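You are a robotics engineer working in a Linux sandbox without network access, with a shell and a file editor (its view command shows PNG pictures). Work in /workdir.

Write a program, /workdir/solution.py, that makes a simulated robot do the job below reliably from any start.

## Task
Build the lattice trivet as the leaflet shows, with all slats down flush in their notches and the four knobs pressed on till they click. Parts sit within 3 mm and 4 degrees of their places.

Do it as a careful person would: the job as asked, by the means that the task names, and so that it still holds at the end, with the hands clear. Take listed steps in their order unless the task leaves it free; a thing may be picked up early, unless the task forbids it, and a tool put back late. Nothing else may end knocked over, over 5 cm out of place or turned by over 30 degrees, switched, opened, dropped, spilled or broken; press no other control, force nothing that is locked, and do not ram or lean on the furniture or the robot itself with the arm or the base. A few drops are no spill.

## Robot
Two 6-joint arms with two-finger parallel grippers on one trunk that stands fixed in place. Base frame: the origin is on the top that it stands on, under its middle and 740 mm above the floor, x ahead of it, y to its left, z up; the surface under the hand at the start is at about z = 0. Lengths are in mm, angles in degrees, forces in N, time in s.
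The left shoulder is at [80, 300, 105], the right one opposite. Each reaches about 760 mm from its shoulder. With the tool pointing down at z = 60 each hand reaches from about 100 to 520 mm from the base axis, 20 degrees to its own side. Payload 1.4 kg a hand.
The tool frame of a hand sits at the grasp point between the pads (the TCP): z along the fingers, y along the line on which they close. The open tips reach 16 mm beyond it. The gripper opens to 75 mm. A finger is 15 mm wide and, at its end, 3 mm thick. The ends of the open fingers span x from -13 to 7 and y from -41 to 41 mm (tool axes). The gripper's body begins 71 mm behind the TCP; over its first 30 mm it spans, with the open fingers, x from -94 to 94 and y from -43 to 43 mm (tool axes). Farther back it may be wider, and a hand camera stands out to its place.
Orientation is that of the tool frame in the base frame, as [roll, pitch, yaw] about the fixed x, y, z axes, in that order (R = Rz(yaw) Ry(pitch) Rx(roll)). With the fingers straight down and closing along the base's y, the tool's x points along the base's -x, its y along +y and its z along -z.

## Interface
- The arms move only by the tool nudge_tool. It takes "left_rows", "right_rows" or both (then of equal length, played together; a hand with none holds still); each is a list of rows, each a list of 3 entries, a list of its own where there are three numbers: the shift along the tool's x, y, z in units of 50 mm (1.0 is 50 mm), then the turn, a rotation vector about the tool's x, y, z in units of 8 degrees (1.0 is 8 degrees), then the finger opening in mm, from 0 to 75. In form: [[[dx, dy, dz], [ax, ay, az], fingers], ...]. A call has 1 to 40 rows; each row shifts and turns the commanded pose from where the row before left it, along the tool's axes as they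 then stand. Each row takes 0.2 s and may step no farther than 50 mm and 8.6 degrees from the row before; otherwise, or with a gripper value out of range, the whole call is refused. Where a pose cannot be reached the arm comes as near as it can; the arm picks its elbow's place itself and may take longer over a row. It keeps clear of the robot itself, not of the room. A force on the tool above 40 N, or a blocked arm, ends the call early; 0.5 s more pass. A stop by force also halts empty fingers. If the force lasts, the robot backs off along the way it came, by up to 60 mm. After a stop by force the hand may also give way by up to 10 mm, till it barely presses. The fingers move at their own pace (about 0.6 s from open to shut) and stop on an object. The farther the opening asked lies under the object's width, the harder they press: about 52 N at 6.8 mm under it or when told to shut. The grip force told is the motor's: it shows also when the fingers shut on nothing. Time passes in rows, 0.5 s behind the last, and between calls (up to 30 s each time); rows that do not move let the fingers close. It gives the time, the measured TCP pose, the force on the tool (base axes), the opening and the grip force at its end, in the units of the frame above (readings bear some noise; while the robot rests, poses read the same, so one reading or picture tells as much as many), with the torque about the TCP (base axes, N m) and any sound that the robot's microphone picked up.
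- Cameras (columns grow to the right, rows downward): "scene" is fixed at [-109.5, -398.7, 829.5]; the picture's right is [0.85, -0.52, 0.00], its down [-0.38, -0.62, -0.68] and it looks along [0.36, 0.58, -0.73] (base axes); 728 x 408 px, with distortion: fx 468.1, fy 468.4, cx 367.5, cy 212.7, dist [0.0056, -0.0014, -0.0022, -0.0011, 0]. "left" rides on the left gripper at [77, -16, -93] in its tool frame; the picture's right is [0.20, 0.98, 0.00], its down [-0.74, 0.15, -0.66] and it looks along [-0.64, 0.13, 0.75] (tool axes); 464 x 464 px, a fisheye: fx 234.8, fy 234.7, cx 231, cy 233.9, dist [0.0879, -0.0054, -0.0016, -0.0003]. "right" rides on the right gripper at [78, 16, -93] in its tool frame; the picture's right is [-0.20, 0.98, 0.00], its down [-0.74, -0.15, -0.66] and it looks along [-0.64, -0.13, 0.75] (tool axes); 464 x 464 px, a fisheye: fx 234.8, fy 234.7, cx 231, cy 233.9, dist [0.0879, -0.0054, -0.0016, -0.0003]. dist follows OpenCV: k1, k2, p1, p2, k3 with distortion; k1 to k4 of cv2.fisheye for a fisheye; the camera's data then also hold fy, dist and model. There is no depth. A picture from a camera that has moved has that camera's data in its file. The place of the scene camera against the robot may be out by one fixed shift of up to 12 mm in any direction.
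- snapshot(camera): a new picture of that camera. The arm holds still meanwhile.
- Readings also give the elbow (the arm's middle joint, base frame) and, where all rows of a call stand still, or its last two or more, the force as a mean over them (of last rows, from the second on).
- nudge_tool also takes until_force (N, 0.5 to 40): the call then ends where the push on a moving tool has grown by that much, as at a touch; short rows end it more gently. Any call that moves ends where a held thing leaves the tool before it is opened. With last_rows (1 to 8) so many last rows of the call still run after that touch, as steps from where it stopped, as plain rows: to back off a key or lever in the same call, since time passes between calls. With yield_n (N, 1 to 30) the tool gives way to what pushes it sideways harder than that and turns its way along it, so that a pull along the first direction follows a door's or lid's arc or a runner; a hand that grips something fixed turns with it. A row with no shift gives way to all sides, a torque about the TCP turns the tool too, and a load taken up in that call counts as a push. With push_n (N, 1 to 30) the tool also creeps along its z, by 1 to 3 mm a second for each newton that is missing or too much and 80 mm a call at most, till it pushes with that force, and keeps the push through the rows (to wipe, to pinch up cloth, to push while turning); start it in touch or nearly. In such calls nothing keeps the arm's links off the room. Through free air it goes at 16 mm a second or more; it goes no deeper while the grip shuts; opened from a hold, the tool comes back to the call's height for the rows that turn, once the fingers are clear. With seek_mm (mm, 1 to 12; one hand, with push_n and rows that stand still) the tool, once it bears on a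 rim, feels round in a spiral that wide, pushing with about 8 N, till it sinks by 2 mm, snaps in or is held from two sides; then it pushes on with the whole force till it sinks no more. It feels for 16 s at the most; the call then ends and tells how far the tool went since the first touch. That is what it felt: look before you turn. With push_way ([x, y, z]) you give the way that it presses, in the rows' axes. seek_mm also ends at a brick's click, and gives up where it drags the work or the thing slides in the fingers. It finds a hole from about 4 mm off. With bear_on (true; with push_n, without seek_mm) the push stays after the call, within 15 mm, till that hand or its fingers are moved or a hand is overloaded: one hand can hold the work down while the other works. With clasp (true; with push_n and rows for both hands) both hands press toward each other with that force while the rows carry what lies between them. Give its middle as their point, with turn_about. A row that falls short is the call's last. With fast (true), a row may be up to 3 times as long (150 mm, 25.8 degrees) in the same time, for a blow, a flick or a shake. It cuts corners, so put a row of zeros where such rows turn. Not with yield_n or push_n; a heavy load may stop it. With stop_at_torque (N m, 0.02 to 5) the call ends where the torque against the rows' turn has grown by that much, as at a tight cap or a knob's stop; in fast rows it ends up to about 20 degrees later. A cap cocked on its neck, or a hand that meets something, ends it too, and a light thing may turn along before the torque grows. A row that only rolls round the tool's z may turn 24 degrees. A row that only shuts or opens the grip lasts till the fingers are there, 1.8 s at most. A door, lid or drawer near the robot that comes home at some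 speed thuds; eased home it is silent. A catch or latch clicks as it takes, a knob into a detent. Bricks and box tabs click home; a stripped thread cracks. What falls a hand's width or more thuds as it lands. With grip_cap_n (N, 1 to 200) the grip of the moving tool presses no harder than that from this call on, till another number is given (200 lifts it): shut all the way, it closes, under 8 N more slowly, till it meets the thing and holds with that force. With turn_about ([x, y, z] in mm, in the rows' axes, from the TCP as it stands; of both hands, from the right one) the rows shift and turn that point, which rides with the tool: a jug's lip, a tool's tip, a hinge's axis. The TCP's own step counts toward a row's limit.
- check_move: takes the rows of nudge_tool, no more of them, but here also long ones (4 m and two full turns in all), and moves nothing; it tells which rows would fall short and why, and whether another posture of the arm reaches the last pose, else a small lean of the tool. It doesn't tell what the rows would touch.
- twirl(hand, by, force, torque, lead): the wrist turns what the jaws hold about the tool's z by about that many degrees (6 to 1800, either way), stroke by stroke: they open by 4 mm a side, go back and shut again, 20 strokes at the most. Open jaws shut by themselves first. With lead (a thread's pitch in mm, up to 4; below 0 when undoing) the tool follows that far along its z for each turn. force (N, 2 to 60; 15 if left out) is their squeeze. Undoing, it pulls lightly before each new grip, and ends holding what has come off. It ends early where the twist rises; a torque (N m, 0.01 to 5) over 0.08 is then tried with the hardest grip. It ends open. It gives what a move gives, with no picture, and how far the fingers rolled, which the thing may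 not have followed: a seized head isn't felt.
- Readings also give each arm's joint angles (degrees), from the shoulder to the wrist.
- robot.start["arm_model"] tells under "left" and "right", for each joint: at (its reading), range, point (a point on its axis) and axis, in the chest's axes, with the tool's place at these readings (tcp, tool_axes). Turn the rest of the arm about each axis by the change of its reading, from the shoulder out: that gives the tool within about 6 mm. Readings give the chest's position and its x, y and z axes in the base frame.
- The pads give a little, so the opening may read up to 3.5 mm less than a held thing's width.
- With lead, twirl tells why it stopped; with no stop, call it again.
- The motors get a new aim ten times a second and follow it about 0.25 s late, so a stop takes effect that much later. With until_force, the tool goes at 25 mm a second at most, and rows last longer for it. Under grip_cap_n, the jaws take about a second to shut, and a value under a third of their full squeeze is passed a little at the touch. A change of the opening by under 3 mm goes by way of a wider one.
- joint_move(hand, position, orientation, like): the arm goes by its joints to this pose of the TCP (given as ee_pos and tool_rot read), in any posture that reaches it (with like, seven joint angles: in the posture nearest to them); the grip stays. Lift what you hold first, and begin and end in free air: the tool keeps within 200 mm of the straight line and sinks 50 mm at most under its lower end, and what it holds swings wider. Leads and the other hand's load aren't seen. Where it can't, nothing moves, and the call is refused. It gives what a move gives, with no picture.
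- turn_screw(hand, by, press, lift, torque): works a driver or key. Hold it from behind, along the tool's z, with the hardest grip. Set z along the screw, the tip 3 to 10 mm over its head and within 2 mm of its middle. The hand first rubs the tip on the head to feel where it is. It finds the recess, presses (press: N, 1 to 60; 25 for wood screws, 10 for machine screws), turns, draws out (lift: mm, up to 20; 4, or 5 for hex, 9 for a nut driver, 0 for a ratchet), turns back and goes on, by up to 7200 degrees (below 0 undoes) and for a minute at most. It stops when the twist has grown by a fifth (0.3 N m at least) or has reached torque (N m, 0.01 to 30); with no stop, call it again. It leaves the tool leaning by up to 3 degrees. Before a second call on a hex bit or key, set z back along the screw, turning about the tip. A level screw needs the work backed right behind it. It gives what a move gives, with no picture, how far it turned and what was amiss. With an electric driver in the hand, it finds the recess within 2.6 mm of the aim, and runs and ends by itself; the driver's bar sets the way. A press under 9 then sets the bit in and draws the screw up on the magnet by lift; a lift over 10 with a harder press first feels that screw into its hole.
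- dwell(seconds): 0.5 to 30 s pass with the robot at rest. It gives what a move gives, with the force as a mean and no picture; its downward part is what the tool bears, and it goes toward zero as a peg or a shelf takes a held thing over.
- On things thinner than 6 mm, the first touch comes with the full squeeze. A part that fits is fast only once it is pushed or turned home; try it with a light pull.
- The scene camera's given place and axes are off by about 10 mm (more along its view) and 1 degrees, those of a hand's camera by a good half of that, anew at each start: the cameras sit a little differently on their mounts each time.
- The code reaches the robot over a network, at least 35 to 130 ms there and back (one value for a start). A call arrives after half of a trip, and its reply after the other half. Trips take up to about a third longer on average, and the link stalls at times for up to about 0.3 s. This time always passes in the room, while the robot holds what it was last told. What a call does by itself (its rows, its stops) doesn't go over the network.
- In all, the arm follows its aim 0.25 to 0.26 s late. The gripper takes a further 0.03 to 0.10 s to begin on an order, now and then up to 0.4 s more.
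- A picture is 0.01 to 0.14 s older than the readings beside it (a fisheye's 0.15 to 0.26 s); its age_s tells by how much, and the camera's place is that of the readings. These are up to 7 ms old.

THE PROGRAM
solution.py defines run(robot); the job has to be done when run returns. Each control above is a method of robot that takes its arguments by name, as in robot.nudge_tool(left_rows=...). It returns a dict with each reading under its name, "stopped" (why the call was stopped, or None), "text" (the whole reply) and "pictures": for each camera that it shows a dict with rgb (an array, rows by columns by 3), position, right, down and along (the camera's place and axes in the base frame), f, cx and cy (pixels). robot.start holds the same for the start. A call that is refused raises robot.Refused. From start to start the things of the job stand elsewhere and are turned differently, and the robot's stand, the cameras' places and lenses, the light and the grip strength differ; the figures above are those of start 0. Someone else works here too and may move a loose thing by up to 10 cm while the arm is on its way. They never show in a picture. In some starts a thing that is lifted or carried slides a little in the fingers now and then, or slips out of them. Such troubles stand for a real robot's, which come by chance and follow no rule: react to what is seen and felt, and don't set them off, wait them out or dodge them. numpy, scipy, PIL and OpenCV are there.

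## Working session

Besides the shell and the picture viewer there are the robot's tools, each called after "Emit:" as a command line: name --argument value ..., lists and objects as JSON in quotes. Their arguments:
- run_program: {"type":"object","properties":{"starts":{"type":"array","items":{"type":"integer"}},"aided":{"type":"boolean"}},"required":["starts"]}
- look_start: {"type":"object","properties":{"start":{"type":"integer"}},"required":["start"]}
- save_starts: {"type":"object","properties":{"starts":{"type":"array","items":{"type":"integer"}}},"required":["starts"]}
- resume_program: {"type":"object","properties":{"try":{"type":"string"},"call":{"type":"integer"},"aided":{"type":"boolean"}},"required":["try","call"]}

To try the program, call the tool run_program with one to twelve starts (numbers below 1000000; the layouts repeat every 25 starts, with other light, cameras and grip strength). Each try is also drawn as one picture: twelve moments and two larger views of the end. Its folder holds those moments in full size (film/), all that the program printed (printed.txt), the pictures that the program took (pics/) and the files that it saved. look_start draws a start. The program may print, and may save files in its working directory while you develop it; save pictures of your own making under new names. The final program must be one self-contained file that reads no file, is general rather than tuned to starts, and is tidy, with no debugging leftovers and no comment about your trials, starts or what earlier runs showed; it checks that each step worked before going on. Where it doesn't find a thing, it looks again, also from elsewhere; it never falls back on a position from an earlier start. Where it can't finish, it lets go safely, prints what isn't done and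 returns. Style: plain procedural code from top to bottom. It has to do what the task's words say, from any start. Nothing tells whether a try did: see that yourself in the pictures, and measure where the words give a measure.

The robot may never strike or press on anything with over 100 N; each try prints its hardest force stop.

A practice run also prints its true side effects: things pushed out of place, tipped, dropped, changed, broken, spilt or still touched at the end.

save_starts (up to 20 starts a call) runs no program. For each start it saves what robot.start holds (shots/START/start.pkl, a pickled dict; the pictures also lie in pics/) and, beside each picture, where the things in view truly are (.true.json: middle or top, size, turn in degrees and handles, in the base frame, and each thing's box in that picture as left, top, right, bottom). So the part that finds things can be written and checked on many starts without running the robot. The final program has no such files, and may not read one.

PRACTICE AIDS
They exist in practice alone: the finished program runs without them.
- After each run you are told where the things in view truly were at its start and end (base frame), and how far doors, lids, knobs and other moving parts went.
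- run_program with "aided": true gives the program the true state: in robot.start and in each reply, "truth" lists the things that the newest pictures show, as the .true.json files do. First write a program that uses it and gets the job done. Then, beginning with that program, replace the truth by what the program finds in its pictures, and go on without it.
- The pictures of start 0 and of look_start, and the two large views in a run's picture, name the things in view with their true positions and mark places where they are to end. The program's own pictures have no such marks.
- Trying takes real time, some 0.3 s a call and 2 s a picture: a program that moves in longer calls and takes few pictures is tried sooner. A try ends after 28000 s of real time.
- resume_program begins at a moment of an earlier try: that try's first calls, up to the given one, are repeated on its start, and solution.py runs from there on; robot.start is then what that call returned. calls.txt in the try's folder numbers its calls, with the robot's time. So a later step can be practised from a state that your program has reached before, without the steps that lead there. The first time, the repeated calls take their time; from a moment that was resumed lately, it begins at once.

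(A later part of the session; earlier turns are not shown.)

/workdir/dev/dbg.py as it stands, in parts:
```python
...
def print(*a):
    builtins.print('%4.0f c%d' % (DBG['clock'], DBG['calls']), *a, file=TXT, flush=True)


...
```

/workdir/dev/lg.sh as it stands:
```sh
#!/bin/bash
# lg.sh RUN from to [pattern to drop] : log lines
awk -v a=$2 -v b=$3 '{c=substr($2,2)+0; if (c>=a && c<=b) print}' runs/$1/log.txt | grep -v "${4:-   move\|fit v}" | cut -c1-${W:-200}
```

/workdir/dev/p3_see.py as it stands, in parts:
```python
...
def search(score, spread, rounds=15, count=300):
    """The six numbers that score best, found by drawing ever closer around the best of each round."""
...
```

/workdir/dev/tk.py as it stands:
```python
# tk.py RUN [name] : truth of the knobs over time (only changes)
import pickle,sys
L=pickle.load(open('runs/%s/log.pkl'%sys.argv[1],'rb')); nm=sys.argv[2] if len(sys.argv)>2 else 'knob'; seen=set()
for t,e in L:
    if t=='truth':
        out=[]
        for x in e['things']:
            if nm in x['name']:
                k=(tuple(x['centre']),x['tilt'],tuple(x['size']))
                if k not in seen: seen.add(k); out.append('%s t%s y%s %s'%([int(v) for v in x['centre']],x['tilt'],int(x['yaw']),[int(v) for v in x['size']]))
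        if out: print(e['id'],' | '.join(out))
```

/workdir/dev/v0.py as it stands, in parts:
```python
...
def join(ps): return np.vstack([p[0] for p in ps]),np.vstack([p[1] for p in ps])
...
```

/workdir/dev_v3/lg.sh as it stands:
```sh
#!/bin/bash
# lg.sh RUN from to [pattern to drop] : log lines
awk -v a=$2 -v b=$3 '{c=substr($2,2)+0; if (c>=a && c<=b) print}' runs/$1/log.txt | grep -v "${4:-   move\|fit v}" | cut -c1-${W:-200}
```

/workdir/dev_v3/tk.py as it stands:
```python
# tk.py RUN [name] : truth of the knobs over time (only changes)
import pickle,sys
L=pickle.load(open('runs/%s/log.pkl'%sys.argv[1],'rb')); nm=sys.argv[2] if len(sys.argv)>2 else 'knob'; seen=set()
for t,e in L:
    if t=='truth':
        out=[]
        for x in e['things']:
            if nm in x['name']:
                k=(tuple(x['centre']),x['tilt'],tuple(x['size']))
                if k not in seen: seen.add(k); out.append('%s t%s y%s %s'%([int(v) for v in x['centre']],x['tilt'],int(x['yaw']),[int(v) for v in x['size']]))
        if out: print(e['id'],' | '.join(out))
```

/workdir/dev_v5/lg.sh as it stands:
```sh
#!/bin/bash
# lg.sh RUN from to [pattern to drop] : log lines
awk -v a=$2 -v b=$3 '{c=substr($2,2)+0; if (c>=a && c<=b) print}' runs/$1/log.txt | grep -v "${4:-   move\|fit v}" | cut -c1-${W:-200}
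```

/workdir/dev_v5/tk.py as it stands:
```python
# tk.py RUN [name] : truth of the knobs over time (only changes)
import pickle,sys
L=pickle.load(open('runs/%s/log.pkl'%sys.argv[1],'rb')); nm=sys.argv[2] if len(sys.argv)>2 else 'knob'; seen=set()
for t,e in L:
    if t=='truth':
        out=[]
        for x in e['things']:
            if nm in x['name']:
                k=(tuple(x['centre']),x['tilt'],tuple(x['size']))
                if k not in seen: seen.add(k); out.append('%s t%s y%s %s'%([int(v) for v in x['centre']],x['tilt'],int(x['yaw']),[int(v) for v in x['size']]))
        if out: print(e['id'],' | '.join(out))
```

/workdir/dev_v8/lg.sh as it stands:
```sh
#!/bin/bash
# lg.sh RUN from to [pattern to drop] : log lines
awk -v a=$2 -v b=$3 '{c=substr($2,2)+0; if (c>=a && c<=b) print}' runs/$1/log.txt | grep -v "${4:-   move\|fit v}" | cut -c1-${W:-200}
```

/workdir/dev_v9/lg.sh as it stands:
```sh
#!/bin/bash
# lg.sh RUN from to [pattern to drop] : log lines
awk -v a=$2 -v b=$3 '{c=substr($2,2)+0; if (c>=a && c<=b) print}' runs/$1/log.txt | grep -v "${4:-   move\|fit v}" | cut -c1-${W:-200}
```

View /workdir/dev/a.png

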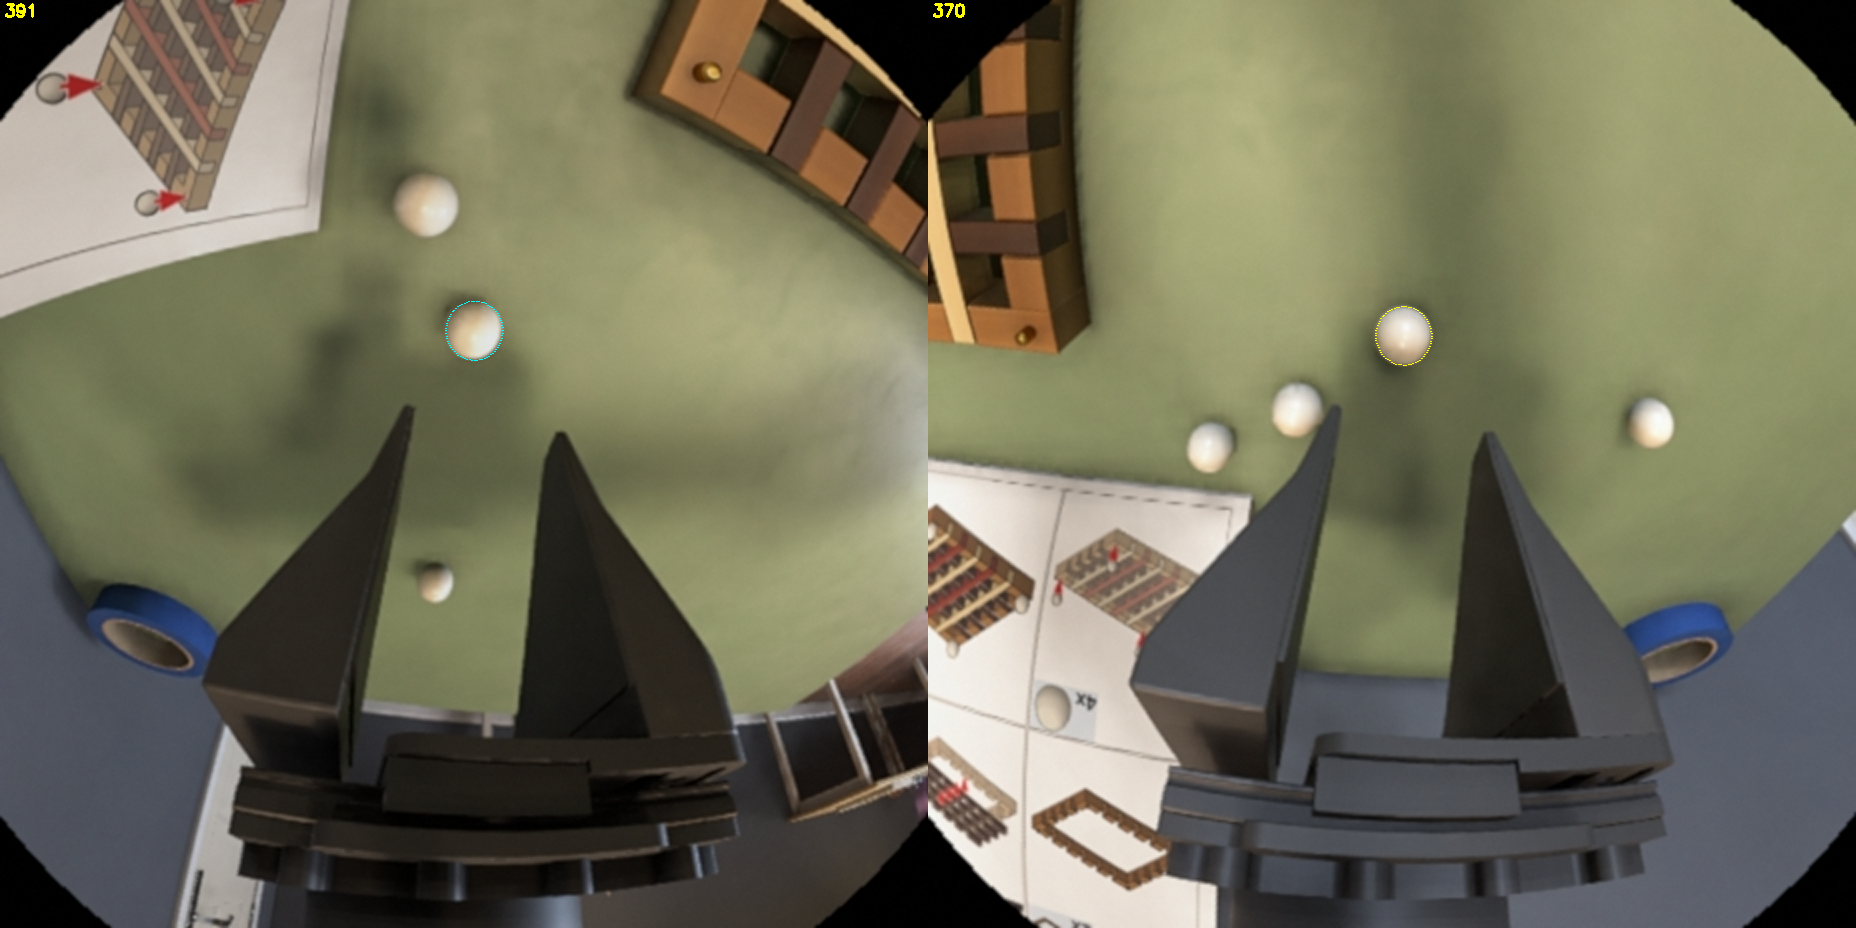

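```bash
cd /workdir; cat > /tmp/t64.py <<'EOF'
import glob,re,numpy as np
rows=[]
for f in sorted(glob.glob('runs/01[6-9]_*/log.txt')+glob.glob('runs/02*/log.txt')):
    L=open(f).read().split('\n')
    for i,l in enumerate(L):
        m=re.search(r'colour knob ([\d.]+) seen ([\d.]+)',l)
        if m:
            k=re.search(r'fit v(\d+) n(\d+) hits (\d+) share ([\d.]+)',L[i-1])
            if k and int(k.group(2))<80: rows.append((float(k.group(4)),float(m.group(1)),float(m.group(2)),int(k.group(3)),f.split('/')[1],k.group(1)))
print(len(rows), np.percentile([r[0] for r in rows],[1,5,25,50]), np.percentile([r[1] for r in rows],[1,5,25,50]))
for r in sorted(set(rows),key=lambda r:r[0]+r[1])[:24]: print(r)
EOF
python3 /tmp/t64.py; W=170 dev/lg.sh 027_start323 95 140 "   move\|fit v\|colour\|LOAD\|parts"
```

```text
764 [0.32   0.4115 0.6    0.75  ] [0.4189 0.6    0.78   0.87  ]
(0.0, 0.0, 0.0, 0, '018_start29', '356')
(0.0, 0.02, 1.0, 0, '020_start37', '347')
(0.05, 0.03, 1.0, 3, '017_start45', '402')
(0.07, 0.03, 1.0, 4, '017_start45', '402')
(0.18, 0.05, 1.0, 13, '020_start41', '340')
(0.44, 0.48, 1.0, 32, '018_start63', '428')
(0.39, 0.55, 1.0, 28, '018_start63', '473')
(0.47, 0.48, 1.0, 34, '020_start41', '448')
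(0.44, 0.52, 1.0, 32, '016_start22', '405')
(0.46, 0.52, 1.0, 33, '016_start22', '388')
(0.61, 0.37, 1.0, 44, '018_start63', '419')
(0.4, 0.58, 1.0, 29, '027_start316', '797')
(0.56, 0.44, 1.0, 40, '016_start22', '409')
(0.53, 0.49, 1.0, 38, '018_start41', '510')
(0.36, 0.67, 1.0, 26, '021_start113', '590')
(0.43, 0.6, 1.0, 31, '018_start41', '599')
(0.36, 0.67, 1.0, 26, '027_start324', '514')
(0.39, 0.66, 1.0, 28, '018_start41', '556')
(0.62, 0.43, 1.0, 45, '020_start41', '452')
(0.44, 0.62, 1.0, 32, '018_start63', '415')
(0.5, 0.56, 1.0, 36, '016_start12', '451')
(0.42, 0.64, 1.0, 30, '027_start316', '801')
(0.72, 0.35, 1.0, 52, '021_start100', '460')
(0.6, 0.47, 1.0, 43, '016_start22', '384')
 190 c96   HANGS [-25.89  -0.43  19.72   0.66 -14.72  -0.21]
 190 c96 TAKEN long 11.0 [-3.58  0.25 -1.17  0.62 -0.28 -0.29]
 196 c100   MISS [-0.64 -0.45 63.61 -0.88 -0.36 -0.08] frame (327,193,39) load [-25.91  -0.24  19.25   0.38 -14.78  -0.24]
 200 c102   MISS [ 0.81 -1.29 25.18 -0.16 -0.78 -0.13] frame (327,194,40) load [-25.89  -0.2   19.1    0.5  -14.23  -0.09]
 204 c104   MISS [-0.11  1.57 23.12  0.33  0.56  0.21] frame (327,194,40) load [-25.91  -0.26  19.32   0.48 -14.68  -0.27]
 208 c106   MISS [-0.53 -1.19 25.17 -0.19 -0.51 -0.2 ] frame (327,194,40) load [-25.89  -0.16  19.06   0.49 -14.05  -0.06]
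 211 c108   MISS [-1.59  0.58 24.03  0.08  0.52  0.37] frame (327,194,40) load [-25.89  -0.2   19.25   0.43 -14.59  -0.27]
 215 c110   MISS [-0.21  1.2  22.94  0.43  0.75  0.29] frame (327,193,39) load [-25.93  -0.25  19.34   0.37 -14.85  -0.38]
 219 c112   MISS [ 0.08 -0.68 24.83  0.19 -0.28 -0.11] frame (327,193,40) load [-25.9   -0.18  19.21   0.36 -14.61  -0.3 ]
 223 c113   HEIGHT [ 0.57 -2.77 18.5 ]
 223 c114   MISS [ 0.14 -2.78 18.77 -0.57  0.1   0.05] frame (327,194,40) load [-25.93  -0.23  19.36   0.38 -14.83  -0.4 ]
 226 c116   MISS [-2.23  0.49 25.41 -0.09  0.58  0.04] frame (327,194,40) load [-25.93  -0.25  19.41   0.4  -14.86  -0.42]
 230 c117   HEIGHT [-0.27 -2.13 18.23]
 230 c118   MISS [ 0.33 -1.86 19.02 -0.42 -0.05  0.06] frame (327,193,40) load [-25.95  -0.19  19.16   0.37 -14.82  -0.38]
 233 c120   MISS [-1.81  1.13 25.62 -0.3   0.06 -0.05] frame (327,194,40) load [-25.95  -0.21  19.25   0.4  -14.87  -0.4 ]
 237 c122   MISS [ 0.52  2.16 24.72  0.32  0.17  0.08] frame (327,193,40) load [-25.96  -0.22  19.27   0.43 -14.85  -0.4 ]
 240 c124   MISS [-0.15 -1.04 26.22 -0.34 -0.49 -0.14] frame (327,194,40) load [-25.92  -0.19  19.29   0.43 -14.57  -0.28]
 244 c126   MISS [-0.22  0.52 24.2  -0.08  0.55  0.24] frame (327,193,39) load [-25.95  -0.22  19.31   0.42 -14.91  -0.42]
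 248 c128   MISS [-0.03 -0.2  26.12 -0.04 -0.37 -0.34] frame (327,193,40) load [-25.95  -0.2   19.23   0.42 -14.86  -0.42]
 252 c129   HEIGHT [ 0.83 -1.47 18.55]
 252 c130   MISS [-0.02 -2.06 18.87 -0.29  0.05 -0.25] frame (327,194,40) load [-25.96  -0.22  19.29   0.41 -14.93  -0.44]
 255 c132   MISS [-1.22  0.48 27.05 -0.37 -0.02 -0.37] frame (327,194,40) load [-25.95  -0.2   19.21   0.41 -14.87  -0.42]
 259 c134   MISS [-0.43  1.81 22.65  0.47  0.28  0.22] frame (327,193,39) load [-25.96  -0.21  19.24   0.41 -14.91  -0.44]
 263 c136   MISS [ 0.4   0.32 25.91 -0.22 -0.05  0.03] frame (327,193,39) load [-25.95  -0.18  19.19   0.41 -14.84  -0.42]
 267 c137   HEIGHT [ 1.18 -1.53 18.58]
 267 c138   MISS [ 1.2  -1.51 18.86 -0.36 -0.    0.05] frame (327,193,40) load [-25.97  -0.21  19.18   0.46 -14.89  -0.44]
 270 c139 long part: the long slat does not go into its notches
```

```bash
cd /workdir; cat > /tmp/t65.py <<'EOF'
import glob,re,numpy as np
np.set_printoptions(precision=1,suppress=True,linewidth=200)
def vec(l,key): return np.array(re.search(key+r' \[([^\]]*)\]',l).group(1).split(),float)
tot={}
for f in sorted(glob.glob('runs/02[017]_*/log.txt')):
    L=[l for l in open(f).read().split('\n') if re.search(r'MISS|HEIGHT|TAKEN|BUILT',l)]
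    kind=None; out=[]; n=0
    for i,l in enumerate(L[:-2]):
        if 'TAKEN' in l: kind=l.split()[3]
        if 'BUILT' in l: n+=1
        if 'HEIGHT' in l and 'MISS' in L[i-1] and kind!='knob' and vec(L[i-1],'MISS')[2]>20:
            b=vec(L[i-1],'MISS'); h=vec(l,'HEIGHT'); t=tot.setdefault(kind,[0,0,[]]); t[0]+=1
            if h[2]>16.5:
                t[1]+=1; a=vec(L[i+1],'MISS') if 'MISS' in L[i+1] else np.zeros(6)
                out.append('%d:y%.1f>%.1f(r%.1f) w%.1f z%.0f'%(n,b[1],a[1],h[1],a[5],a[2]))
    if out: print(f.split('/')[1][:3]+f.split('/')[1][9:],' | '.join(out))
print({k:v[:2] for k,v in tot.items()})
EOF
python3 /tmp/t65.py
```

```text
02028 4:y0.4>-0.5(r-0.4) w-0.3 z18
02032 2:y-0.5>-1.7(r-1.0) w-0.1 z20 | 8:y0.8>2.7(r2.1) w0.2 z17
02033 1:y0.0>-1.3(r-1.0) w0.5 z17 | 1:y0.3>-1.9(r-1.4) w-0.1 z20
02037 2:y0.3>-1.5(r-1.6) w-0.1 z20
02042 0:y0.7>2.1(r1.7) w0.1 z20 | 2:y0.1>0.7(r0.2) w-0.2 z20 | 2:y0.4>1.2(r0.8) w-0.1 z20 | 2:y0.2>0.7(r0.5) w-0.0 z20 | 2:y0.6>0.9(r0.2) w-0.4 z20 | 2:y-0.2>-0.1(r0.9) w0.3 z20 | 2:y-0.0>-0.4(r0.5) w0.1 z20 | 2:y0.1>-1.2(r-0.4) w0.1 z20 | 2:y-0.1>-1.1(r-0.1) w-0.0 z20 | 2:y-0.3>-1.2(r-1.3) w0.1 z20 | 2:y0.2>-0.2(r-0.1) w0.1 z20 | 2:y0.3>-0.4(r-0.1) w0.1 z20 | 2:y-0.1>-0.7(r-0.3) w-0.1 z20 | 2:y-0.3>0.2(r-0.0) w0.1 z20 | 2:y-0.0>0.6(r0.3) w0.3 z20 | 2:y-0.2>0.7(r0.2) w0.2 z20 | 2:y0.2>0.9(r0.8) w-0.0 z20 | 2:y-0.3>-1.1(r-0.5) w0.1 z20 | 2:y-0.4>-1.1(r-0.3) w0.1 z20 | 2:y0.5>-0.6(r0.1) w0.0 z20 | 2:y-0.3>-0.5(r0.6) w-0.2 z20 | 2:y-0.8>-0.9(r-0.3) w0.1 z20 | 2:y-0.0>-0.6(r-0.1) w0.1 z20 | 2:y0.5>-0.8(r-0.5) w0.1 z20 | 2:y0.2>-1.0(r-0.4) w0.1 z20 | 2:y-0.4>-0.9(r-0.4) w0.2 z17 | 2:y-0.5>-2.1(r-1.1) w0.1 z20 | 2:y-0.0>-1.2(r-0.5) w0.1 z20
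02043 7:y0.7>1.2(r1.5) w-0.3 z18
02044 1:y-0.4>-2.4(r-1.8) w-0.2 z20
021101 2:y-0.9>0.6(r0.8) w-0.6 z18 | 7:y-0.1>-2.5(r-1.4) w-0.1 z17
021102 3:y-0.1>1.7(r1.7) w-0.2 z20
021104 0:y-0.1>1.8(r1.8) w0.0 z20 | 7:y-0.6>-1.4(r-1.0) w-0.2 z18 | 7:y0.3>-0.3(r-1.0) w0.5 z18
021106 1:y-0.1>-2.4(r-2.2) w-0.1 z20 | 2:y-0.3>-2.1(r-1.6) w0.1 z20 | 3:y0.0>-1.7(r-1.4) w-0.1 z20
021113 1:y0.7>-1.2(r-1.2) w0.2 z17 | 1:y0.2>0.2(r0.2) w0.1 z19 | 1:y0.1>0.0(r-0.3) w0.2 z19
021115 0:y0.5>1.0(r1.7) w-0.2 z20
021120 1:y-0.4>0.9(r0.8) w0.0 z18 | 2:y0.3>2.0(r2.2) w-0.3 z18
021122 0:y0.4>0.5(r0.1) w0.3 z19 | 0:y0.2>1.0(r1.2) w0.2 z19
021135 7:y0.5>1.1(r0.9) w0.4 z15
0271000 3:y0.0>1.7(r1.3) w-0.2 z20
0271004 0:y0.1>-0.1(r-0.6) w0.4 z18
027312 3:y-0.1>-1.8(r-1.1) w-0.0 z20
027316 0:y0.4>0.4(r0.3) w0.1 z20 | 0:y-0.2>0.4(r0.3) w0.2 z18 | 0:y-0.1>0.4(r-0.1) w0.2 z18 | 1:y0.4>0.4(r0.4) w0.2 z18
027320 0:y0.5>0.0(r-0.0) w0.4 z18 | 0:y0.7>0.8(r0.7) w0.0 z18 | 0:y-0.1>0.5(r0.0) w0.1 z19 | 1:y-0.2>0.6(r0.6) w0.1 z18 | 1:y0.3>1.7(r1.6) w-0.2 z20 | 1:y0.7>2.1(r1.6) w0.1 z20 | 2:y0.4>0.4(r-0.1) w0.1 z19 | 2:y-0.2>0.3(r-0.4) w0.2 z19 | 2:y0.2>0.5(r0.2) w0.1 z19
027323 2:y-0.7>-2.8(r-2.8) w0.1 z19 | 2:y0.5>-1.9(r-2.1) w0.1 z19 | 2:y-0.2>-2.1(r-1.5) w-0.2 z19 | 2:y0.3>-1.5(r-1.5) w0.1 z19
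027324 0:y0.2>1.7(r1.4) w-0.1 z20 | 1:y0.4>-0.8(r-1.2) w0.3 z20 | 1:y0.5>-1.7(r-1.8) w-0.1 z17 | 1:y-0.4>-2.4(r-2.3) w0.1 z17 | 1:y-0.2>-2.3(r-2.4) w0.1 z17 | 2:y-0.1>-1.4(r-1.6) w-0.0 z18 | 2:y-0.1>-5.1(r-5.0) w0.1 z20 | 2:y0.2>-5.3(r-5.2) w0.0 z20 | 2:y-0.4>-3.8(r-3.6) w-0.1 z20
{'long': [278, 76], 'pale': [105, 1], 'red': [84, 6]}
```

```bash
cd /workdir; W=150 dev/lg.sh 027_start316 36 135 "fit v\|colour\|LOAD\|parts\|fingers" | sed 's/frame.*load/ L/; s/  */ /g' | head -100
```

```text
 81 c36 SEEN long (0, '(395,462,43)', np.float64(-1.9)) [0]
 84 c37 move 7 z20 miss [-1.57 1.95 2.23 0.3 -0.05 0.17] F [-0.3, -0.2, -0.2] w 27.7
 86 c38 KEYS {'left_mean force': '[-1.56, -0.76, 0.25]', 'right_mean force': '[0.27, -0.51, 0.46]'}
 89 c39 move 9 z92 miss [-1.28 1.43 -2.7 -0.07 0.68 0.17] F [3.3, 2.6, 0.5] w 10.9
 89 c40 HANGS [-21.71 0.27 23.37 -0.35 -0.32 -0.07]
 89 c40 TAKEN long 10.9 [-0.08 -0.1 1.99 -0.35 0.32 -0.07]
 94 c42 move 13 z91 miss [-2.13 -1.38 0.39 -0.52 0.53 0.25] F [2.4, -0.9, -0.9] w 10.9
 95 c44 MISS [-0.38 0.85 61.13 -0.82 -0.57 0.3 ] L [-22.16 -0.15 24.64 0.39 0.79 0.05]
 99 c45 move 7 z56 miss [ 1.01 0.68 -2.14 0.22 -0.06 0.17] F [-1.2, 0.5, -0.7] w 10.8
 99 c46 MISS [ 3.17 0.53 22.16 -0.09 -1.03 0.08] L [-22.75 -0.32 25.51 0.28 1.25 0.1 ]
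 103 c47 move 7 z57 miss [ 0.09 1.79 -0.44 -0.15 0.08 0.06] F [-0.8, 1.2, -1.0] w 10.8
 103 c48 MISS [ 1.34 1.16 24.58 0.03 0.12 0.06] L [-22.81 -0.32 25.65 0.27 1.36 0.07]
 107 c49 move 7 z57 miss [ 0.13 -0.15 -0.16 0.13 -0.11 0.27] F [0.0, -0.2, 0.1] w 10.8
 107 c50 MISS [-0.26 0.11 24.66 0.2 -0.17 0.17] L [-22.85 -0.33 25.76 0.17 1.37 0.03]
 110 c51 move 5 z44 miss [ 1.34 -0.15 3.17 0.05 -0.18 0.18] F [0.9, -0.2, 2.0] w 10.8
 110 c51 HEIGHT [ 0.85 -1.04 15.24]
 113 c52 move 6 z29 miss [ 1.17 -1.1 12.25 -1.21 -0.03 0.21] F [0.5, 1.1, 7.1] w 10.9
 113 c53 MISS [-1.11 -1.62 9.08 -1.07 3.25 0.24] L [-23.17 -0.31 25.18 0.31 -0.86 0.15]
 117 c54 move 8 z69 miss [-0.67 0.64 -3.11 -0. 0.56 0.07] F [-0.9, 0.0, -0.5] w 10.8
 117 c55 MISS [-1.36 -0.82 31.54 -0.77 3.83 0.44] L [-23.36 -0.44 25.62 0.45 -1.2 0. ]
 121 c56 move 7 z57 miss [ 3.1 0.11 -0.51 -0.15 -0.01 0.08] F [1.0, 1.3, 1.4] w 10.8
 121 c57 MISS [ 2.34 -1.6 24.88 -0.08 0.21 0.04] L [-23.49 -0.46 25.76 0.36 -1.32 -0.05]
 125 c58 move 7 z57 miss [ 0.64 0.58 1.1 -0.21 -0.07 0.05] F [0.2, 0.3, -0.2] w 10.8
 125 c59 MISS [ 0.59 -0. 25.65 -0.17 0.25 0.11] L [-23.6 -0.49 26.01 0.35 -1.43 -0.09]
 128 c60 move 5 z44 miss [ 1.11 1.03 3.14 -0.01 -0.23 -0.09] F [1.1, -0.1, 0.5] w 10.8
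 128 c60 HEIGHT [ 1.56 -0.21 15.21]
 131 c61 move 5 z29 miss [ 0.86 1.02 2.06 0.13 -0.09 -0.29] F [-1.0, 0.0, 1.1] w 10.8
 131 c62 MISS [ 1.66 0.16 -0.55 -0. -0.17 -0.29] L [-23.6 -0.49 26.01 0.35 -1.43 -0.09]
 135 c63 move 9 z32 miss [-0.23 0.32 0.59 0.19 -0.2 -0.29] F [1.0, 0.2, 0.0] w 10.8
 135 c64 MISS [-0.12 0.1 0.64 0.02 -0.29 -0.34] L [-23.6 -0.49 26.01 0.35 -1.43 -0.09]
 140 c66 move 7 z88 miss [ 0.42 2.12 -1.85 0.4 0.29 -0.09] F [1.1, -0.7, -0.3] w 28.2
 142 c68 move 6 z75 miss [-0.65 1.11 -0.2 0.04 -0.02 -0.15] F [-2.8, 2.1, -0.8] w 28.2
 142 c69 PLACED long [-2.23 -0.06 -0.15 -0.06 0.06 -0.07]
 146 c71 move 6 z90 miss [ 0.44 1.86 -1.44 0.37 0.09 -0.05] F [0.0, 1.0, -0.2] w 28.2
 150 c72 move 11 z27 miss [-0.4 2.21 1.31 0.29 0.02 0.05] F [-3.6, 1.0, -1.2] w 28.2
 154 c74 move 8 z91 miss [ 0.13 1.46 -1.11 0.22 0.23 -0.05] F [1.8, -0.8, 0.3] w 11.2
 154 c75 HANGS [-20.69 -0.05 22.63 0.26 0.42 0.11]
 154 c75 TAKEN long 11.2 [ 0.64 -0.09 0.98 0.26 -0.42 0.11]
 157 c77 move 5 z91 miss [ 1.27 0.72 -1.08 0.18 -0.13 -0.22] F [2.2, -1.4, 0.8] w 11.2
 158 c79 MISS [ 0.45 -1.59 60.64 -0.56 -1.1 -0.12] L [-20.8 -0.12 22.98 0.42 0.86 0.14]
 162 c80 move 8 z54 miss [ 0.79 -0.36 -1.29 0.08 0.05 0.04] F [2.4, -0.9, 0.3] w 11.2
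 162 c81 MISS [ 0.96 -0.83 22.95 0.27 -0.5 -0.08] L [-21.04 -0.2 23.57 0.38 1.41 0.27]
 166 c82 move 7 z55 miss [-1.35 1.56 -2.46 0.28 0.42 -0.3 ] F [-1.5, 0.4, -1.2] w 11.1
 166 c83 MISS [ 0.32 2.29 22.43 0.5 0.03 -0.3 ] L [-21.11 -0.21 23.66 0.39 1.46 0.22]
 170 c84 move 7 z55 miss [ 0.63 -1.4 -0.6 0.09 -0.26 0.33] F [0.1, -0.3, 0.7] w 11.1
 170 c85 MISS [-0.77 -1.54 24.58 -0.07 -0.38 0.27] L [-21.36 -0.3 23.99 0.29 1.54 0.17]
 174 c86 move 7 z55 miss [ 0.63 -0.45 -0.47 -0.04 -0.17 0.06] F [-0.2, 1.4, 1.0] w 11.1
 174 c87 MISS [ 1.23 -0.39 23.77 -0.06 -0.02 0.32] L [-21.56 -0.33 24.25 0.26 1.52 0.13]
 178 c88 move 7 z56 miss [-0.71 -0.39 0.31 0.04 -0.28 0.03] F [-2.8, 0.0, -1.3] w 11.1
 178 c89 MISS [-1.73 -0.55 25.36 -0.21 -0.15 -0.08] L [-21.56 -0.36 24.3 0.27 1.4 0.07]
 182 c90 move 5 z43 miss [-0.38 -0.97 0.73 0.11 0.02 -0.2 ] F [2.5, -1.0, 0.6] w 11.1
 182 c90 HEIGHT [-0.94 -0.41 12.75]
 184 c91 move 6 z28 miss [ 0.08 -0.64 3.41 0.04 -0.18 -0.19] F [1.5, -1.0, 2.8] w 11.1
 184 c92 MISS [-1.54 0.03 1.27 -0.1 -0.08 -0.35] L [-21.56 -0.36 24.3 0.27 1.4 0.07]
 188 c93 move 8 z31 miss [-0.42 -0. 0.95 0.06 -0.2 -0.35] F [-2.1, 0.1, 0.5] w 11.1
 188 c94 MISS [ 0.01 0.03 1.14 -0.14 -0.16 -0.36] L [-21.56 -0.36 24.3 0.27 1.4 0.07]
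 193 c96 move 7 z88 miss [ 1.13 -0.34 -0.5 0.14 0.01 -0.36] F [3.2, -1.0, 0.5] w 28.3
 196 c98 move 6 z74 miss [ 0.31 -1.14 0.06 -0.03 0.33 -0.17] F [-0.4, 0.3, -1.2] w 28.3
 196 c99 PLACED long [-1.85 0.07 -0.21 -0.08 0.04 -0.08]
 199 c101 move 6 z90 miss [ 2.03 -0.47 1.23 0.15 -0.23 -0.06] F [0.5, -0.6, -0.1] w 28.3
 203 c102 move 11 z27 miss [-0.31 -0.64 -1.54 0.22 -0.01 -0.07] F [0.4, -0.1, 0.4] w 28.3
 207 c104 move 7 z88 miss [-2.54 1.03 -2.46 0.29 0.19 -0.07] F [-2.3, 0.0, -2.2] w 11.2
 207 c105 HANGS [-23.76 -0.27 20.78 0.53 1.07 0.14]
 207 c105 TAKEN long 11.2 [-2.64 0.02 -1.17 0.53 -1.07 0.14]
 210 c107 move 5 z89 miss [-1.12 -0.12 0.18 -0.02 0.01 -0.2 ] F [-1.7, 1.2, -1.9] w 11.2
 211 c109 MISS [-2.03 -0.57 61.63 -0.21 -0.47 -0.14] L [-23.94 -0.32 21.06 0.53 1.22 0.14]
 215 c110 move 8 z53 miss [-0.31 1.56 -0.8 0.14 0.17 0.14] F [-1.0, 0.6, 0.9] w 11.2
 215 c111 MISS [ 1.36 2.31 23.99 0.1 -0.21 0.08] L [-24.09 -0.37 21.25 0.38 1.41 0.13]
 219 c112 move 7 z53 miss [-0.5 0.35 0.87 0.01 0.15 -0.13] F [-0.4, 0.1, 0.5] w 11.2
 219 c113 MISS [ 0.09 0.77 26.07 0.13 0.04 -0.09] L [-24.14 -0.37 21.32 0.34 1.44 0.11]
 223 c114 move 7 z53 miss [-0.76 1.01 0.61 0.05 0.12 0.11] F [0.2, -0.5, 0.9] w 11.2
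 223 c115 MISS [ 0.28 1.58 25.22 0.27 0.01 0.12] L [-24.16 -0.36 21.38 0.32 1.51 0.13]
 226 c116 move 7 z53 miss [-0.14 0.78 1.08 -0.18 -0.15 0.14] F [2.3, -0.9, 1.1] w 11.2
 226 c117 MISS [ 0.11 0.42 26.24 -0.3 0.07 0.07] L [-24.14 -0.36 21.38 0.37 1.45 0.09]
 230 c118 move 5 z40 miss [ 1.28 1.96 7.7 0.09 -0.66 0.08] F [2.2, -1.5, 4.3] w 11.2
 230 c118 HEIGHT [ 2.45 0.32 19.93]
 230 c119 MISS [ 2.13 0.43 20.15 -0.34 -0.76 0.12] L [-24.08 -0.31 21.34 0.32 1.64 0.02]
 233 c120 move 4 z58 miss [-0.32 0.51 -2.1 0.14 0.14 -0.01] F [0.7, -0.9, -0.5] w 11.2
 233 c121 MISS [ 2.58 1.09 28.38 -0.16 -0.83 0.24] L [-24.1 -0.35 21.37 0.35 1.69 -0.01]
 237 c122 move 7 z53 miss [-1.03 0.15 -0.16 0.08 -0.11 -0.28] F [0.0, 0.6, 0.3] w 11.2
 237 c123 MISS [-0.61 0.53 24.88 -0.04 -0.08 -0.36] L [-24.08 -0.33 21.36 0.31 1.67 0. ]
 240 c124 move 7 z53 miss [-1.53 -0.08 -0.02 -0.12 -0.09 0.24] F [-1.4, 1.0, -0.8] w 11.2
 240 c125 MISS [-0.67 1.16 25. -0.27 0.01 0.34] L [-24.06 -0.34 21.32 0.36 1.66 -0.02]
 244 c126 move 7 z53 miss [ 1.4 1.2 -0.64 0.1 -0.18 0.14] F [0.6, -0.3, 1.0] w 11.2
 244 c127 MISS [ 1.54 -0.22 24.38 0.02 -0.28 0.14] L [-24.12 -0.35 21.4 0.31 1.71 -0.01]
 248 c128 move 5 z40 miss [ 1.13 1.48 5.45 0.14 -0.25 0.24] F [0.5, -0.7, 2.0] w 11.2
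 248 c128 HEIGHT [ 1.92 0.29 17.58]
 248 c129 MISS [ 1.38 0.37 18.42 -0.02 -1.4 0.24] L [-23.78 -0.25 21.32 0.34 2.82 -0.16]
 251 c130 move 4 z59 miss [ 1.07 1.34 -0.12 0.14 -0. 0.1 ] F [-1.1, 0.9, -0.6] w 11.2
 251 c131 MISS [ 3.38 0.19 31.58 0.09 -1.62 0.46] L [-23.85 -0.3 21.47 0.24 3. -0.14]
 254 c132 move 7 z53 miss [ 0.32 -0.97 -0.56 -0.22 0.03 -0.16] F [0.8, -0.5, 0.5] w 11.2
 254 c133 MISS [ 0.55 -0.29 24.41 -0.08 0.14 -0.14] L [-23.87 -0.29 21.52 0.2 3.06 -0.11]
 258 c134 move 5 z40 miss [ 0.78 0. 2.52 -0.1 0.1 0.05] F [2.3, -1.1, 1.5] w 11.2
 258 c134 HEIGHT [ 0.47 -0.53 14.47]
 260 c135 move 5 z25 miss [ 0.36 1.41 3.43 -0.02 -0.25 -0.13] F [-0.3, -0.8, 1.3] w 11.2
```

```bash
cd /workdir; export OMP_NUM_THREADS=1 OPENBLAS_NUM_THREADS=1; cat > /tmp/t66.py <<'EOF'
import glob,re,sys,pickle,numpy as np
np.set_printoptions(precision=1,suppress=True,linewidth=200)
def vec(l,key): return np.array(re.search(key+r' \[([^\]]*)\]',l).group(1).split(),float)
for f in sorted(glob.glob('runs/%s_*/log.txt'%sys.argv[1])):
    LOG=pickle.load(open(f.replace('.txt','.pkl'),'rb')); TR={e['id']:e['things'] for t,e in LOG if t=='truth'}
    def true_along(c):
        th=TR.get(c,[]); fr=[t for t in th if 'frame' in t['name']]
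        if not fr: return []
        fr=fr[0]; a=np.radians(fr.get('yaw',fr.get('turn',0))); u=np.array([np.cos(a),np.sin(a)])
        return [round(float((np.array(t['centre'][:2])-fr['centre'][:2])@u),1) for t in th if 'long' in t['name'] and 14<t['centre'][2]<24]
    L=[l for l in open(f).read().split('\n') if re.search(r'MISS|PLACED long|BUILT',l)]
    out=[]
    for i,l in enumerate(L):
        if 'BUILT long' in l: out.append('#')
        if 'PLACED long' in l and 'None' not in l and 'MISS' in L[i-1]:
            out.append('%.1f>%.1f'%(vec(L[i-1],'MISS')[0],vec(l,'long')[0]))
            if len(sys.argv)>2 and sys.argv[2] in f: print(L[i-1][:9],true_along(int(L[i-1].split()[1][1:])),l[:60],true_along(int(l.split()[1][1:])))
    print(f.split('/')[1][9:],' '.join(out))
EOF
python3 /tmp/t66.py 027 316; python3 /tmp/t66.py 021
```

```text
1000 0.4>-0.7 # 0.4>-0.5 # -0.0>-0.1 # 0.5>0.4 #
1004 -0.4>-0.8 # -0.5>-1.9 -0.2>-1.1 # 0.4>-1.0 # -0.2>-2.0 0.1>-0.1 #
312 -0.2>-0.4 # 0.1>-0.2 # 0.2>-0.2 # -0.0>-1.3 -0.2>0.2 #
313 0.2>-1.7 -0.4>-0.1 # 0.3>-0.8 # 0.3>-0.0 # 0.1>-0.5 #
314 -0.1>-0.5 # -0.4>-0.4 # -0.4>-1.6 -0.4>-0.7 # -0.0>-0.7 #
 135 c64  [1.2]  142 c69 PLACED long [-2.23 -0.06 -0.15 -0.06  0.06 -0.07] [1.9]
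 188 c94  [1.9]  196 c99 PLACED long [-1.85  0.07 -0.21 -0.08  0.04 -0.08] [1.9]
 260 c136 [0.5]  268 c141 PLACED long [-1.77  0.03 -0.25 -0.06  0.14 -0.09] [1.2]
 315 c167 [1.2]  322 c172 PLACED long [-1.73  0.05 -0.22 -0.06  0.16 -0.09] [1.2]
 362 c194 [1.9]  369 c199 PLACED long [-2.12 -0.03 -0.14 -0.04  0.12 -0.1 ] [1.9]
 418 c227 [2.6]  425 c232 PLACED long [-2.6   0.06 -0.14 -0.06  0.02 -0.08] [2.6]
 458 c251 [1.2]  465 c256 PLACED long [-1.62  0.05 -0.26 -0.06  0.1  -0.09] [1.9]
 522 c288 [0.5]  529 c293 PLACED long [-1.44  0.01 -0.2  -0.05  0.12 -0.08] [1.2]
 558 c310 [1.2]  565 c315 PLACED long [-0.87  0.04 -0.12 -0.07  0.05 -0.09] [1.2]
 605 c337 [2.1, 1.2]  613 c342 PLACED long [-1.79 -0.06  0.21 -0.07  0.07 -0.05] [2.1, 1.2]
 657 c367 [1.3, 1.2]  664 c372 PLACED long [-1.15  0.08  0.27 -0.08  0.05 -0.08] [1.3, 1.2]
 689 c387 [-0.1, 0.5]  696 c392 PLACED long [-0.48  0.01  0.3  -0.1   0.08 -0.09] [-0.1, 0.5]
 732 c412 [-0.1, 0.5, 1.5]  740 c417 PLACED long [-1.76  0.08  0.06 -0.06  0.01 -0.06] [-0.1, 0.5, 1.5]
 778 c439 [0.6, 1.2, 1.5]  786 c444 PLACED long [-0.65  0.19  0.15 -0.13 -0.01 -0.07] [0.6, 1.2, 1.5]
 864 c484 [-0.1, 0.5, 0.8, 1.0]  872 c489 PLACED long [-1.19  0.23 -0.23 -0.11  0.11 -0.1 ] [-0.1, 0.5, 0.8, 1.0]
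 925 c519 [0.6, 1.2, 0.1, 1.7]  932 c524 PLACED long [-1.45  0.05 -0.11 -0.03  0.02 -0.05] [0.6, 1.2, 0.1, 1.7]
 961 c541 [0.6, 1.2, 0.1, 0.3]  968 c546 PLACED long [-0.55  0.08 -0.06 -0.07 -0.02 -0.03] [0.6, 1.2, 0.1, 1.0]
316 -0.1>-2.2 0.0>-1.9 0.2>-1.8 -0.1>-1.7 -0.2>-2.1 -0.5>-2.6 0.1>-1.6 0.5>-1.4 0.1>-0.9 # 0.1>-1.8 0.4>-1.1 0.4>-0.5 # -0.4>-1.8 0.4>-0.7 # 0.4>-1.2 -0.2>-1.4 -0.1>-0.6 #
317 -0.1>0.0 # -0.2>-0.2 # -0.5>-0.6 # 0.3>0.2 #
319 0.2>-0.1 # 0.2>-0.2 # -0.1>-0.1 # 0.1>0.1 #
320 0.0>-1.4 -0.1>-0.0 # -0.3>-1.6 -0.1>-1.4 0.1>-1.2 -0.0>-0.3 # -0.3>-1.9 -0.6>-1.4 0.1>0.1 # 0.4>-1.0 #
322 -0.1>0.1 # 0.5>0.5 # 0.4>0.4 # -0.5>-0.6 #
323 -0.3>-0.5 # 0.4>-0.1 # -0.0>0.0 # -0.0>-0.5 #
324 -0.1>-0.3 # -0.3>0.5 # -0.3>-0.3 # -0.0>-0.2 #
100 -0.5>0.4 # 0.3>-0.4 # -0.2>-0.0 # -0.0>0.2 #
101 -0.4>-0.6 # -0.3>-0.4 # -0.5>0.2 # -0.4>-0.6 #
102 -0.1>-0.3 # -0.3>-0.4 # -0.1>0.9 # 0.3>0.1 #
104 0.0>-0.2 # 0.2>-0.0 # 0.1>-1.6 0.1>0.1 # -0.3>-0.5 #
106 -0.2>-0.0 # -0.4>-0.3 # -0.3>-0.3 # 0.2>0.0 #
113 -0.2>-1.3 -0.2>-0.5 # 0.3>-0.8 # 0.5>-0.3 # 0.3>-0.3 #
115 -0.0>-0.2 # -0.1>-0.0 # 0.3>-0.4 # -0.3>0.2 #
120 0.3>-0.3 # -0.4>-1.3 -0.4>-1.4 -0.1>-1.3 -0.2>-1.4 0.1>-0.7 # -0.3>-0.8 # 0.2>-2.7 -0.3>-1.5 -0.1>-1.1 #
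121 -0.0>0.0 # -0.0>-0.0 # -0.4>-0.3 #
122 -0.2>-0.4 # -0.2>-0.4 # -0.1>-0.2 # -0.2>0.2 #
123 -0.4>-0.9 # 0.2>-0.8 # -0.2>-0.6 # -0.5>-0.5 #
135 0.5>0.6 # -0.5>-0.2 # 0.0>0.5 # 0.6>1.1 -0.0>0.5 #
```

```bash
cd /workdir; W=170 dev/lg.sh 027_start320 700 726 "fit v\|colour\|LOAD\|parts\|fingers" | sed 's/frame.*load/ L/; s/  */ /g' | head -60;  python3 dev/tk.py 027_start320 knob | awk '$1>=690 && $1<=726'
```

```text
1360 c700 move 7 z57 miss [-1.52 -0.35 -0.94 -0.19 0.07 -0.08] F [-2.8, 0.4, -0.9] w 20.8
1360 c701 MISS [-0.63 1.55 12.17 -0.07 0.21 -0.08] L [ 3.97 0.26 16.83 0.5 24.77 0.16]
1364 c702 move 7 z57 miss [-1.16 0.45 -2.03 0.07 0.21 0.09] F [-7.0, 0.5, -1.8] w 20.8
1364 c703 MISS [ 0.79 1.36 9.57 0.25 -0.07 0.1 ] L [ 3.91 0.21 16.83 0.5 24.77 0.16]
1368 c704 move 7 z58 miss [-1.12 0.29 1.28 0.1 -0.11 0.17] F [-6.1, -0.4, -0.7] w 20.8
1368 c705 MISS [-0.32 0.59 15.53 -0.19 -0.14 0.16] L [ 4. 0.26 16.83 0.5 24.77 0.16]
1373 c706 move 8 z44 miss [ 1.24 -0.25 1.98 -0.23 -0.39 0.25] F [-2.1, 0.0, 0.9] w 20.8
1373 c707 MISS [-0.99 -0.54 2.44 -0.32 0.28 0.16] L [ 3.93 0.27 16.82 0.5 24.77 0.16]
1376 c708 move 4 z34 miss [ 0.61 -1.85 11.48 -0.84 -0.65 -0.3 ] F [2.6, 0.6, 3.5] w 20.8
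1376 c708 HEIGHT [-2.17 -0.65 1.54]
1378 c709 move 4 z24 miss [ 0.45 -1.69 20.63 -2.86 -0.58 0.19] F [2.3, 1.6, 7.6] w 20.8
1378 c709 HEIGHT [-2.61 -0.47 0.84]
1381 c710 move 5 z12 miss [ 0.5 -1.3 31.58 -4.25 -0.71 0.4 ] F [0.5, 4.1, 9.8] w 20.8
1381 c710 HEIGHT [-2.66 -0.56 -0.08]
1381 c710 PRESSED False
1381 c710 HEIGHT [-2. -1.39 -0.51]
1384 c711 move 11 z43 miss [ 0.68 -1.18 3.77 -0.8 -0.8 -0.07] F [3.6, 0.3, 2.1] w 20.8
1387 c712 move 6 z60 miss [ 3.25 -0.65 4.76 -0.69 -0.97 -0.09] F [2.6, 0.5, 0.4] w 20.8
1387 c713 MISS [-0.59 -2.74 20.99 -0.75 0.8 -0. ] L [ 4.03 0.22 16.82 0.5 24.77 0.16]
1387 c714 MISS [-0.56 -2.56 20.73 -0.68 0.81 0.01] L [ 4.04 0.24 16.82 0.5 24.77 0.16]
1392 c715 move 7 z57 miss [ 0.46 -0.07 0.72 -0.01 -0.21 -0.01] F [0.2, 0.1, 0.1] w 20.8
1392 c716 MISS [-0.53 -0.7 13.98 -0.4 -0. -0.1 ] L [ 4. 0.26 16.82 0.5 24.77 0.16]
1396 c717 move 7 z44 miss [ 0.78 -0.87 2.56 -0.08 -0.41 0. ] F [1.0, 0.4, 2.3] w 20.8
1396 c718 MISS [-0.76 -0.7 2.75 -0.39 0.09 -0.1 ] L [ 3.94 0.18 16.81 0.5 24.77 0.16]
1399 c719 move 4 z34 miss [ 0.57 -1.4 11.3 -1.28 -0.33 0.02] F [5.5, 2.9, 5.9] w 20.8
1399 c719 HEIGHT [-1.84 -0.56 1.4 ]
1401 c720 move 4 z24 miss [ 0.53 -0.83 20.34 -3.06 -0.68 0.23] F [4.5, 3.9, 6.9] w 20.8
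1401 c720 HEIGHT [-1.81 -0.62 0.58]
1404 c721 move 5 z12 miss [ 0.59 -0.82 31.51 -3.83 -1.02 0.38] F [2.6, 3.8, 10.4] w 20.8
1404 c721 HEIGHT [-2.07 -0.76 -0.18]
1404 c721 PRESSED False
1404 c721 HEIGHT [-2.19 -0.83 -0.36]
1407 c722 move 11 z43 miss [ 3.44 -0.72 11.37 -0.57 -1.62 -0.02] F [0.4, 0.4, 1.2] w 20.8
1410 c723 move 6 z60 miss [ 1.83 -0.57 4.95 -0.54 -0.9 -0.07] F [2.9, 1.2, 1.2] w 20.8
1410 c724 MISS [ 0.1 -2.49 21.21 -0.84 0.62 0.09] L [ 4.05 0.24 16.81 0.5 24.77 0.16]
1410 c724 knob part: the knob does not go onto its pin
1413 c725 move 6 z85 miss [ 2.13 -0.86 3.07 -0.54 -0.9 -0.07] F [3.5, 1.4, 2.4] w 20.8
690 [530, 180, 50] t1 y42 [22, 21, 22]
692 [531, 178, 40] t1 y42 [22, 21, 22]
698 [533, 179, 59] t0 y42 [22, 21, 22]
701 [529, 178, 50] t1 y42 [22, 21, 22]
705 [529, 179, 53] t1 y42 [22, 21, 22]
713 [403, 307, 39] t0 y175 [22, 21, 22]
714 [533, 179, 58] t0 y42 [22, 21, 22]
716 [531, 178, 52] t1 y42 [22, 21, 22]
724 [532, 179, 57] t1 y42 [22, 21, 22]
```

```bash
cd /workdir; W=170 dev/lg.sh 027_start324 455 499 "fit v\|colour\|LOAD\|parts\|fingers\|  move" | sed 's/frame.*load/ L/; s/  */ /g' | head -50;  python3 dev/tk.py 027_start324 knob | awk '$1>=455 && $1<=499'
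```

```text
 915 c457 TAKEN knob 20.6 [ 1.95 0.09 -2.85 -0.59 0.25 -0.03]
 919 c461 MISS [ 2.62 1.13 40.71 -0.05 0.12 -0.2 ] L [ 3.43 0.21 17.73 -0.59 9.75 0.02]
 923 c463 MISS [-0.57 0.15 11.73 0.16 -0.36 0.06] L [ 3.4 0.17 17.73 -0.59 9.75 0.02]
 927 c465 MISS [-0.68 0.3 2.29 -0.25 1.04 -0.41] L [ 3.33 0.18 17.73 -0.59 9.75 0.02]
 930 c466 HEIGHT [-0.75 0.36 0.95]
 933 c467 HEIGHT [-0.52 0.49 0.32]
 935 c468 HEIGHT [-0.65 0.58 -0.54]
 935 c468 PRESSED False
 935 c468 HEIGHT [-1.22 0.84 -0.83]
 941 c471 MISS [ 1.72 -0.15 20.68 0.6 0.51 -0.35] L [ 3.44 0.13 17.73 -0.59 9.75 0.02]
 941 c472 MISS [ 1.64 -0.16 20.68 0.62 0.49 -0.34] L [ 3.43 0.13 17.73 -0.59 9.75 0.02]
 946 c474 MISS [-2.75 0.67 12.38 0.09 -0.17 -0.06] L [ 3.41 0.19 17.73 -0.59 9.75 0.02]
 950 c476 MISS [-0.23 0.45 13.14 -0.05 0.17 0.2 ] L [ 3.41 0.17 17.74 -0.59 9.75 0.02]
 954 c478 MISS [-0.43 0.34 1.6 0.08 0.28 0.16] L [ 3.29 0.17 17.74 -0.59 9.75 0.02]
 957 c479 HEIGHT [-1.02 0.27 0.62]
 959 c480 HEIGHT [-1.27 0.39 0.25]
 962 c481 HEIGHT [-1.2 0.51 -0.61]
 962 c481 PRESSED False
 962 c481 HEIGHT [-1.03 0.74 -0.38]
 968 c484 MISS [-0.09 1.22 22.94 0.64 0.64 -0.23] L [ 3.54 0.17 17.74 -0.59 9.75 0.02]
 968 c485 MISS [-0.08 1.19 22.82 0.62 0.63 -0.23] L [ 3.5 0.17 17.74 -0.59 9.75 0.02]
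 973 c487 MISS [-0.81 0.29 13. 0.35 -0.11 -0.02] L [ 3.39 0.18 17.74 -0.59 9.75 0.02]
 978 c489 MISS [ 1.17 -0.04 10.37 0. -0.27 0.2 ] L [ 3.37 0.17 17.74 -0.59 9.75 0.02]
 982 c491 MISS [ 0.74 0.29 12.34 -0.11 0.23 0.13] L [ 3.38 0.2 17.74 -0.59 9.75 0.02]
 985 c493 MISS [-0.32 0.49 2.25 0.14 0.52 0.2 ] L [ 3.31 0.18 17.74 -0.59 9.75 0.02]
 989 c494 HEIGHT [-1.75 0.39 1.19]
 991 c495 HEIGHT [-2.1 0.63 0.74]
 993 c496 HEIGHT [-2.03 0.6 0.13]
 993 c496 PRESSED False
 993 c496 HEIGHT [-2.06 0.41 -0.37]
1000 c499 MISS [ 1.8 0.72 24.3 0.86 0.71 -0.17] L [ 3.47 0.14 17.74 -0.59 9.75 0.02]
1000 c499 knob part: the knob does not go onto its pin
461 [516, 183, 79] t1 y41 [22, 21, 22]
463 [517, 186, 50] t1 y42 [22, 21, 22]
465 [517, 186, 40] t1 y41 [22, 21, 22]
471 [515, 184, 59] t2 y41 [22, 21, 22]
474 [518, 188, 50] t1 y41 [22, 21, 22]
476 [517, 186, 51] t1 y42 [22, 21, 22]
478 [517, 186, 39] t1 y41 [22, 21, 22]
484 [517, 185, 61] t2 y41 [22, 21, 22]
487 [517, 187, 51] t2 y41 [22, 21, 22]
489 [516, 185, 48] t1 y41 [22, 21, 22]
491 [516, 185, 50] t1 y41 [22, 21, 22]
499 [516, 183, 62] t2 y41 [22, 21, 22] | [391, 316, 39] t0 y134 [22, 21, 22]
```

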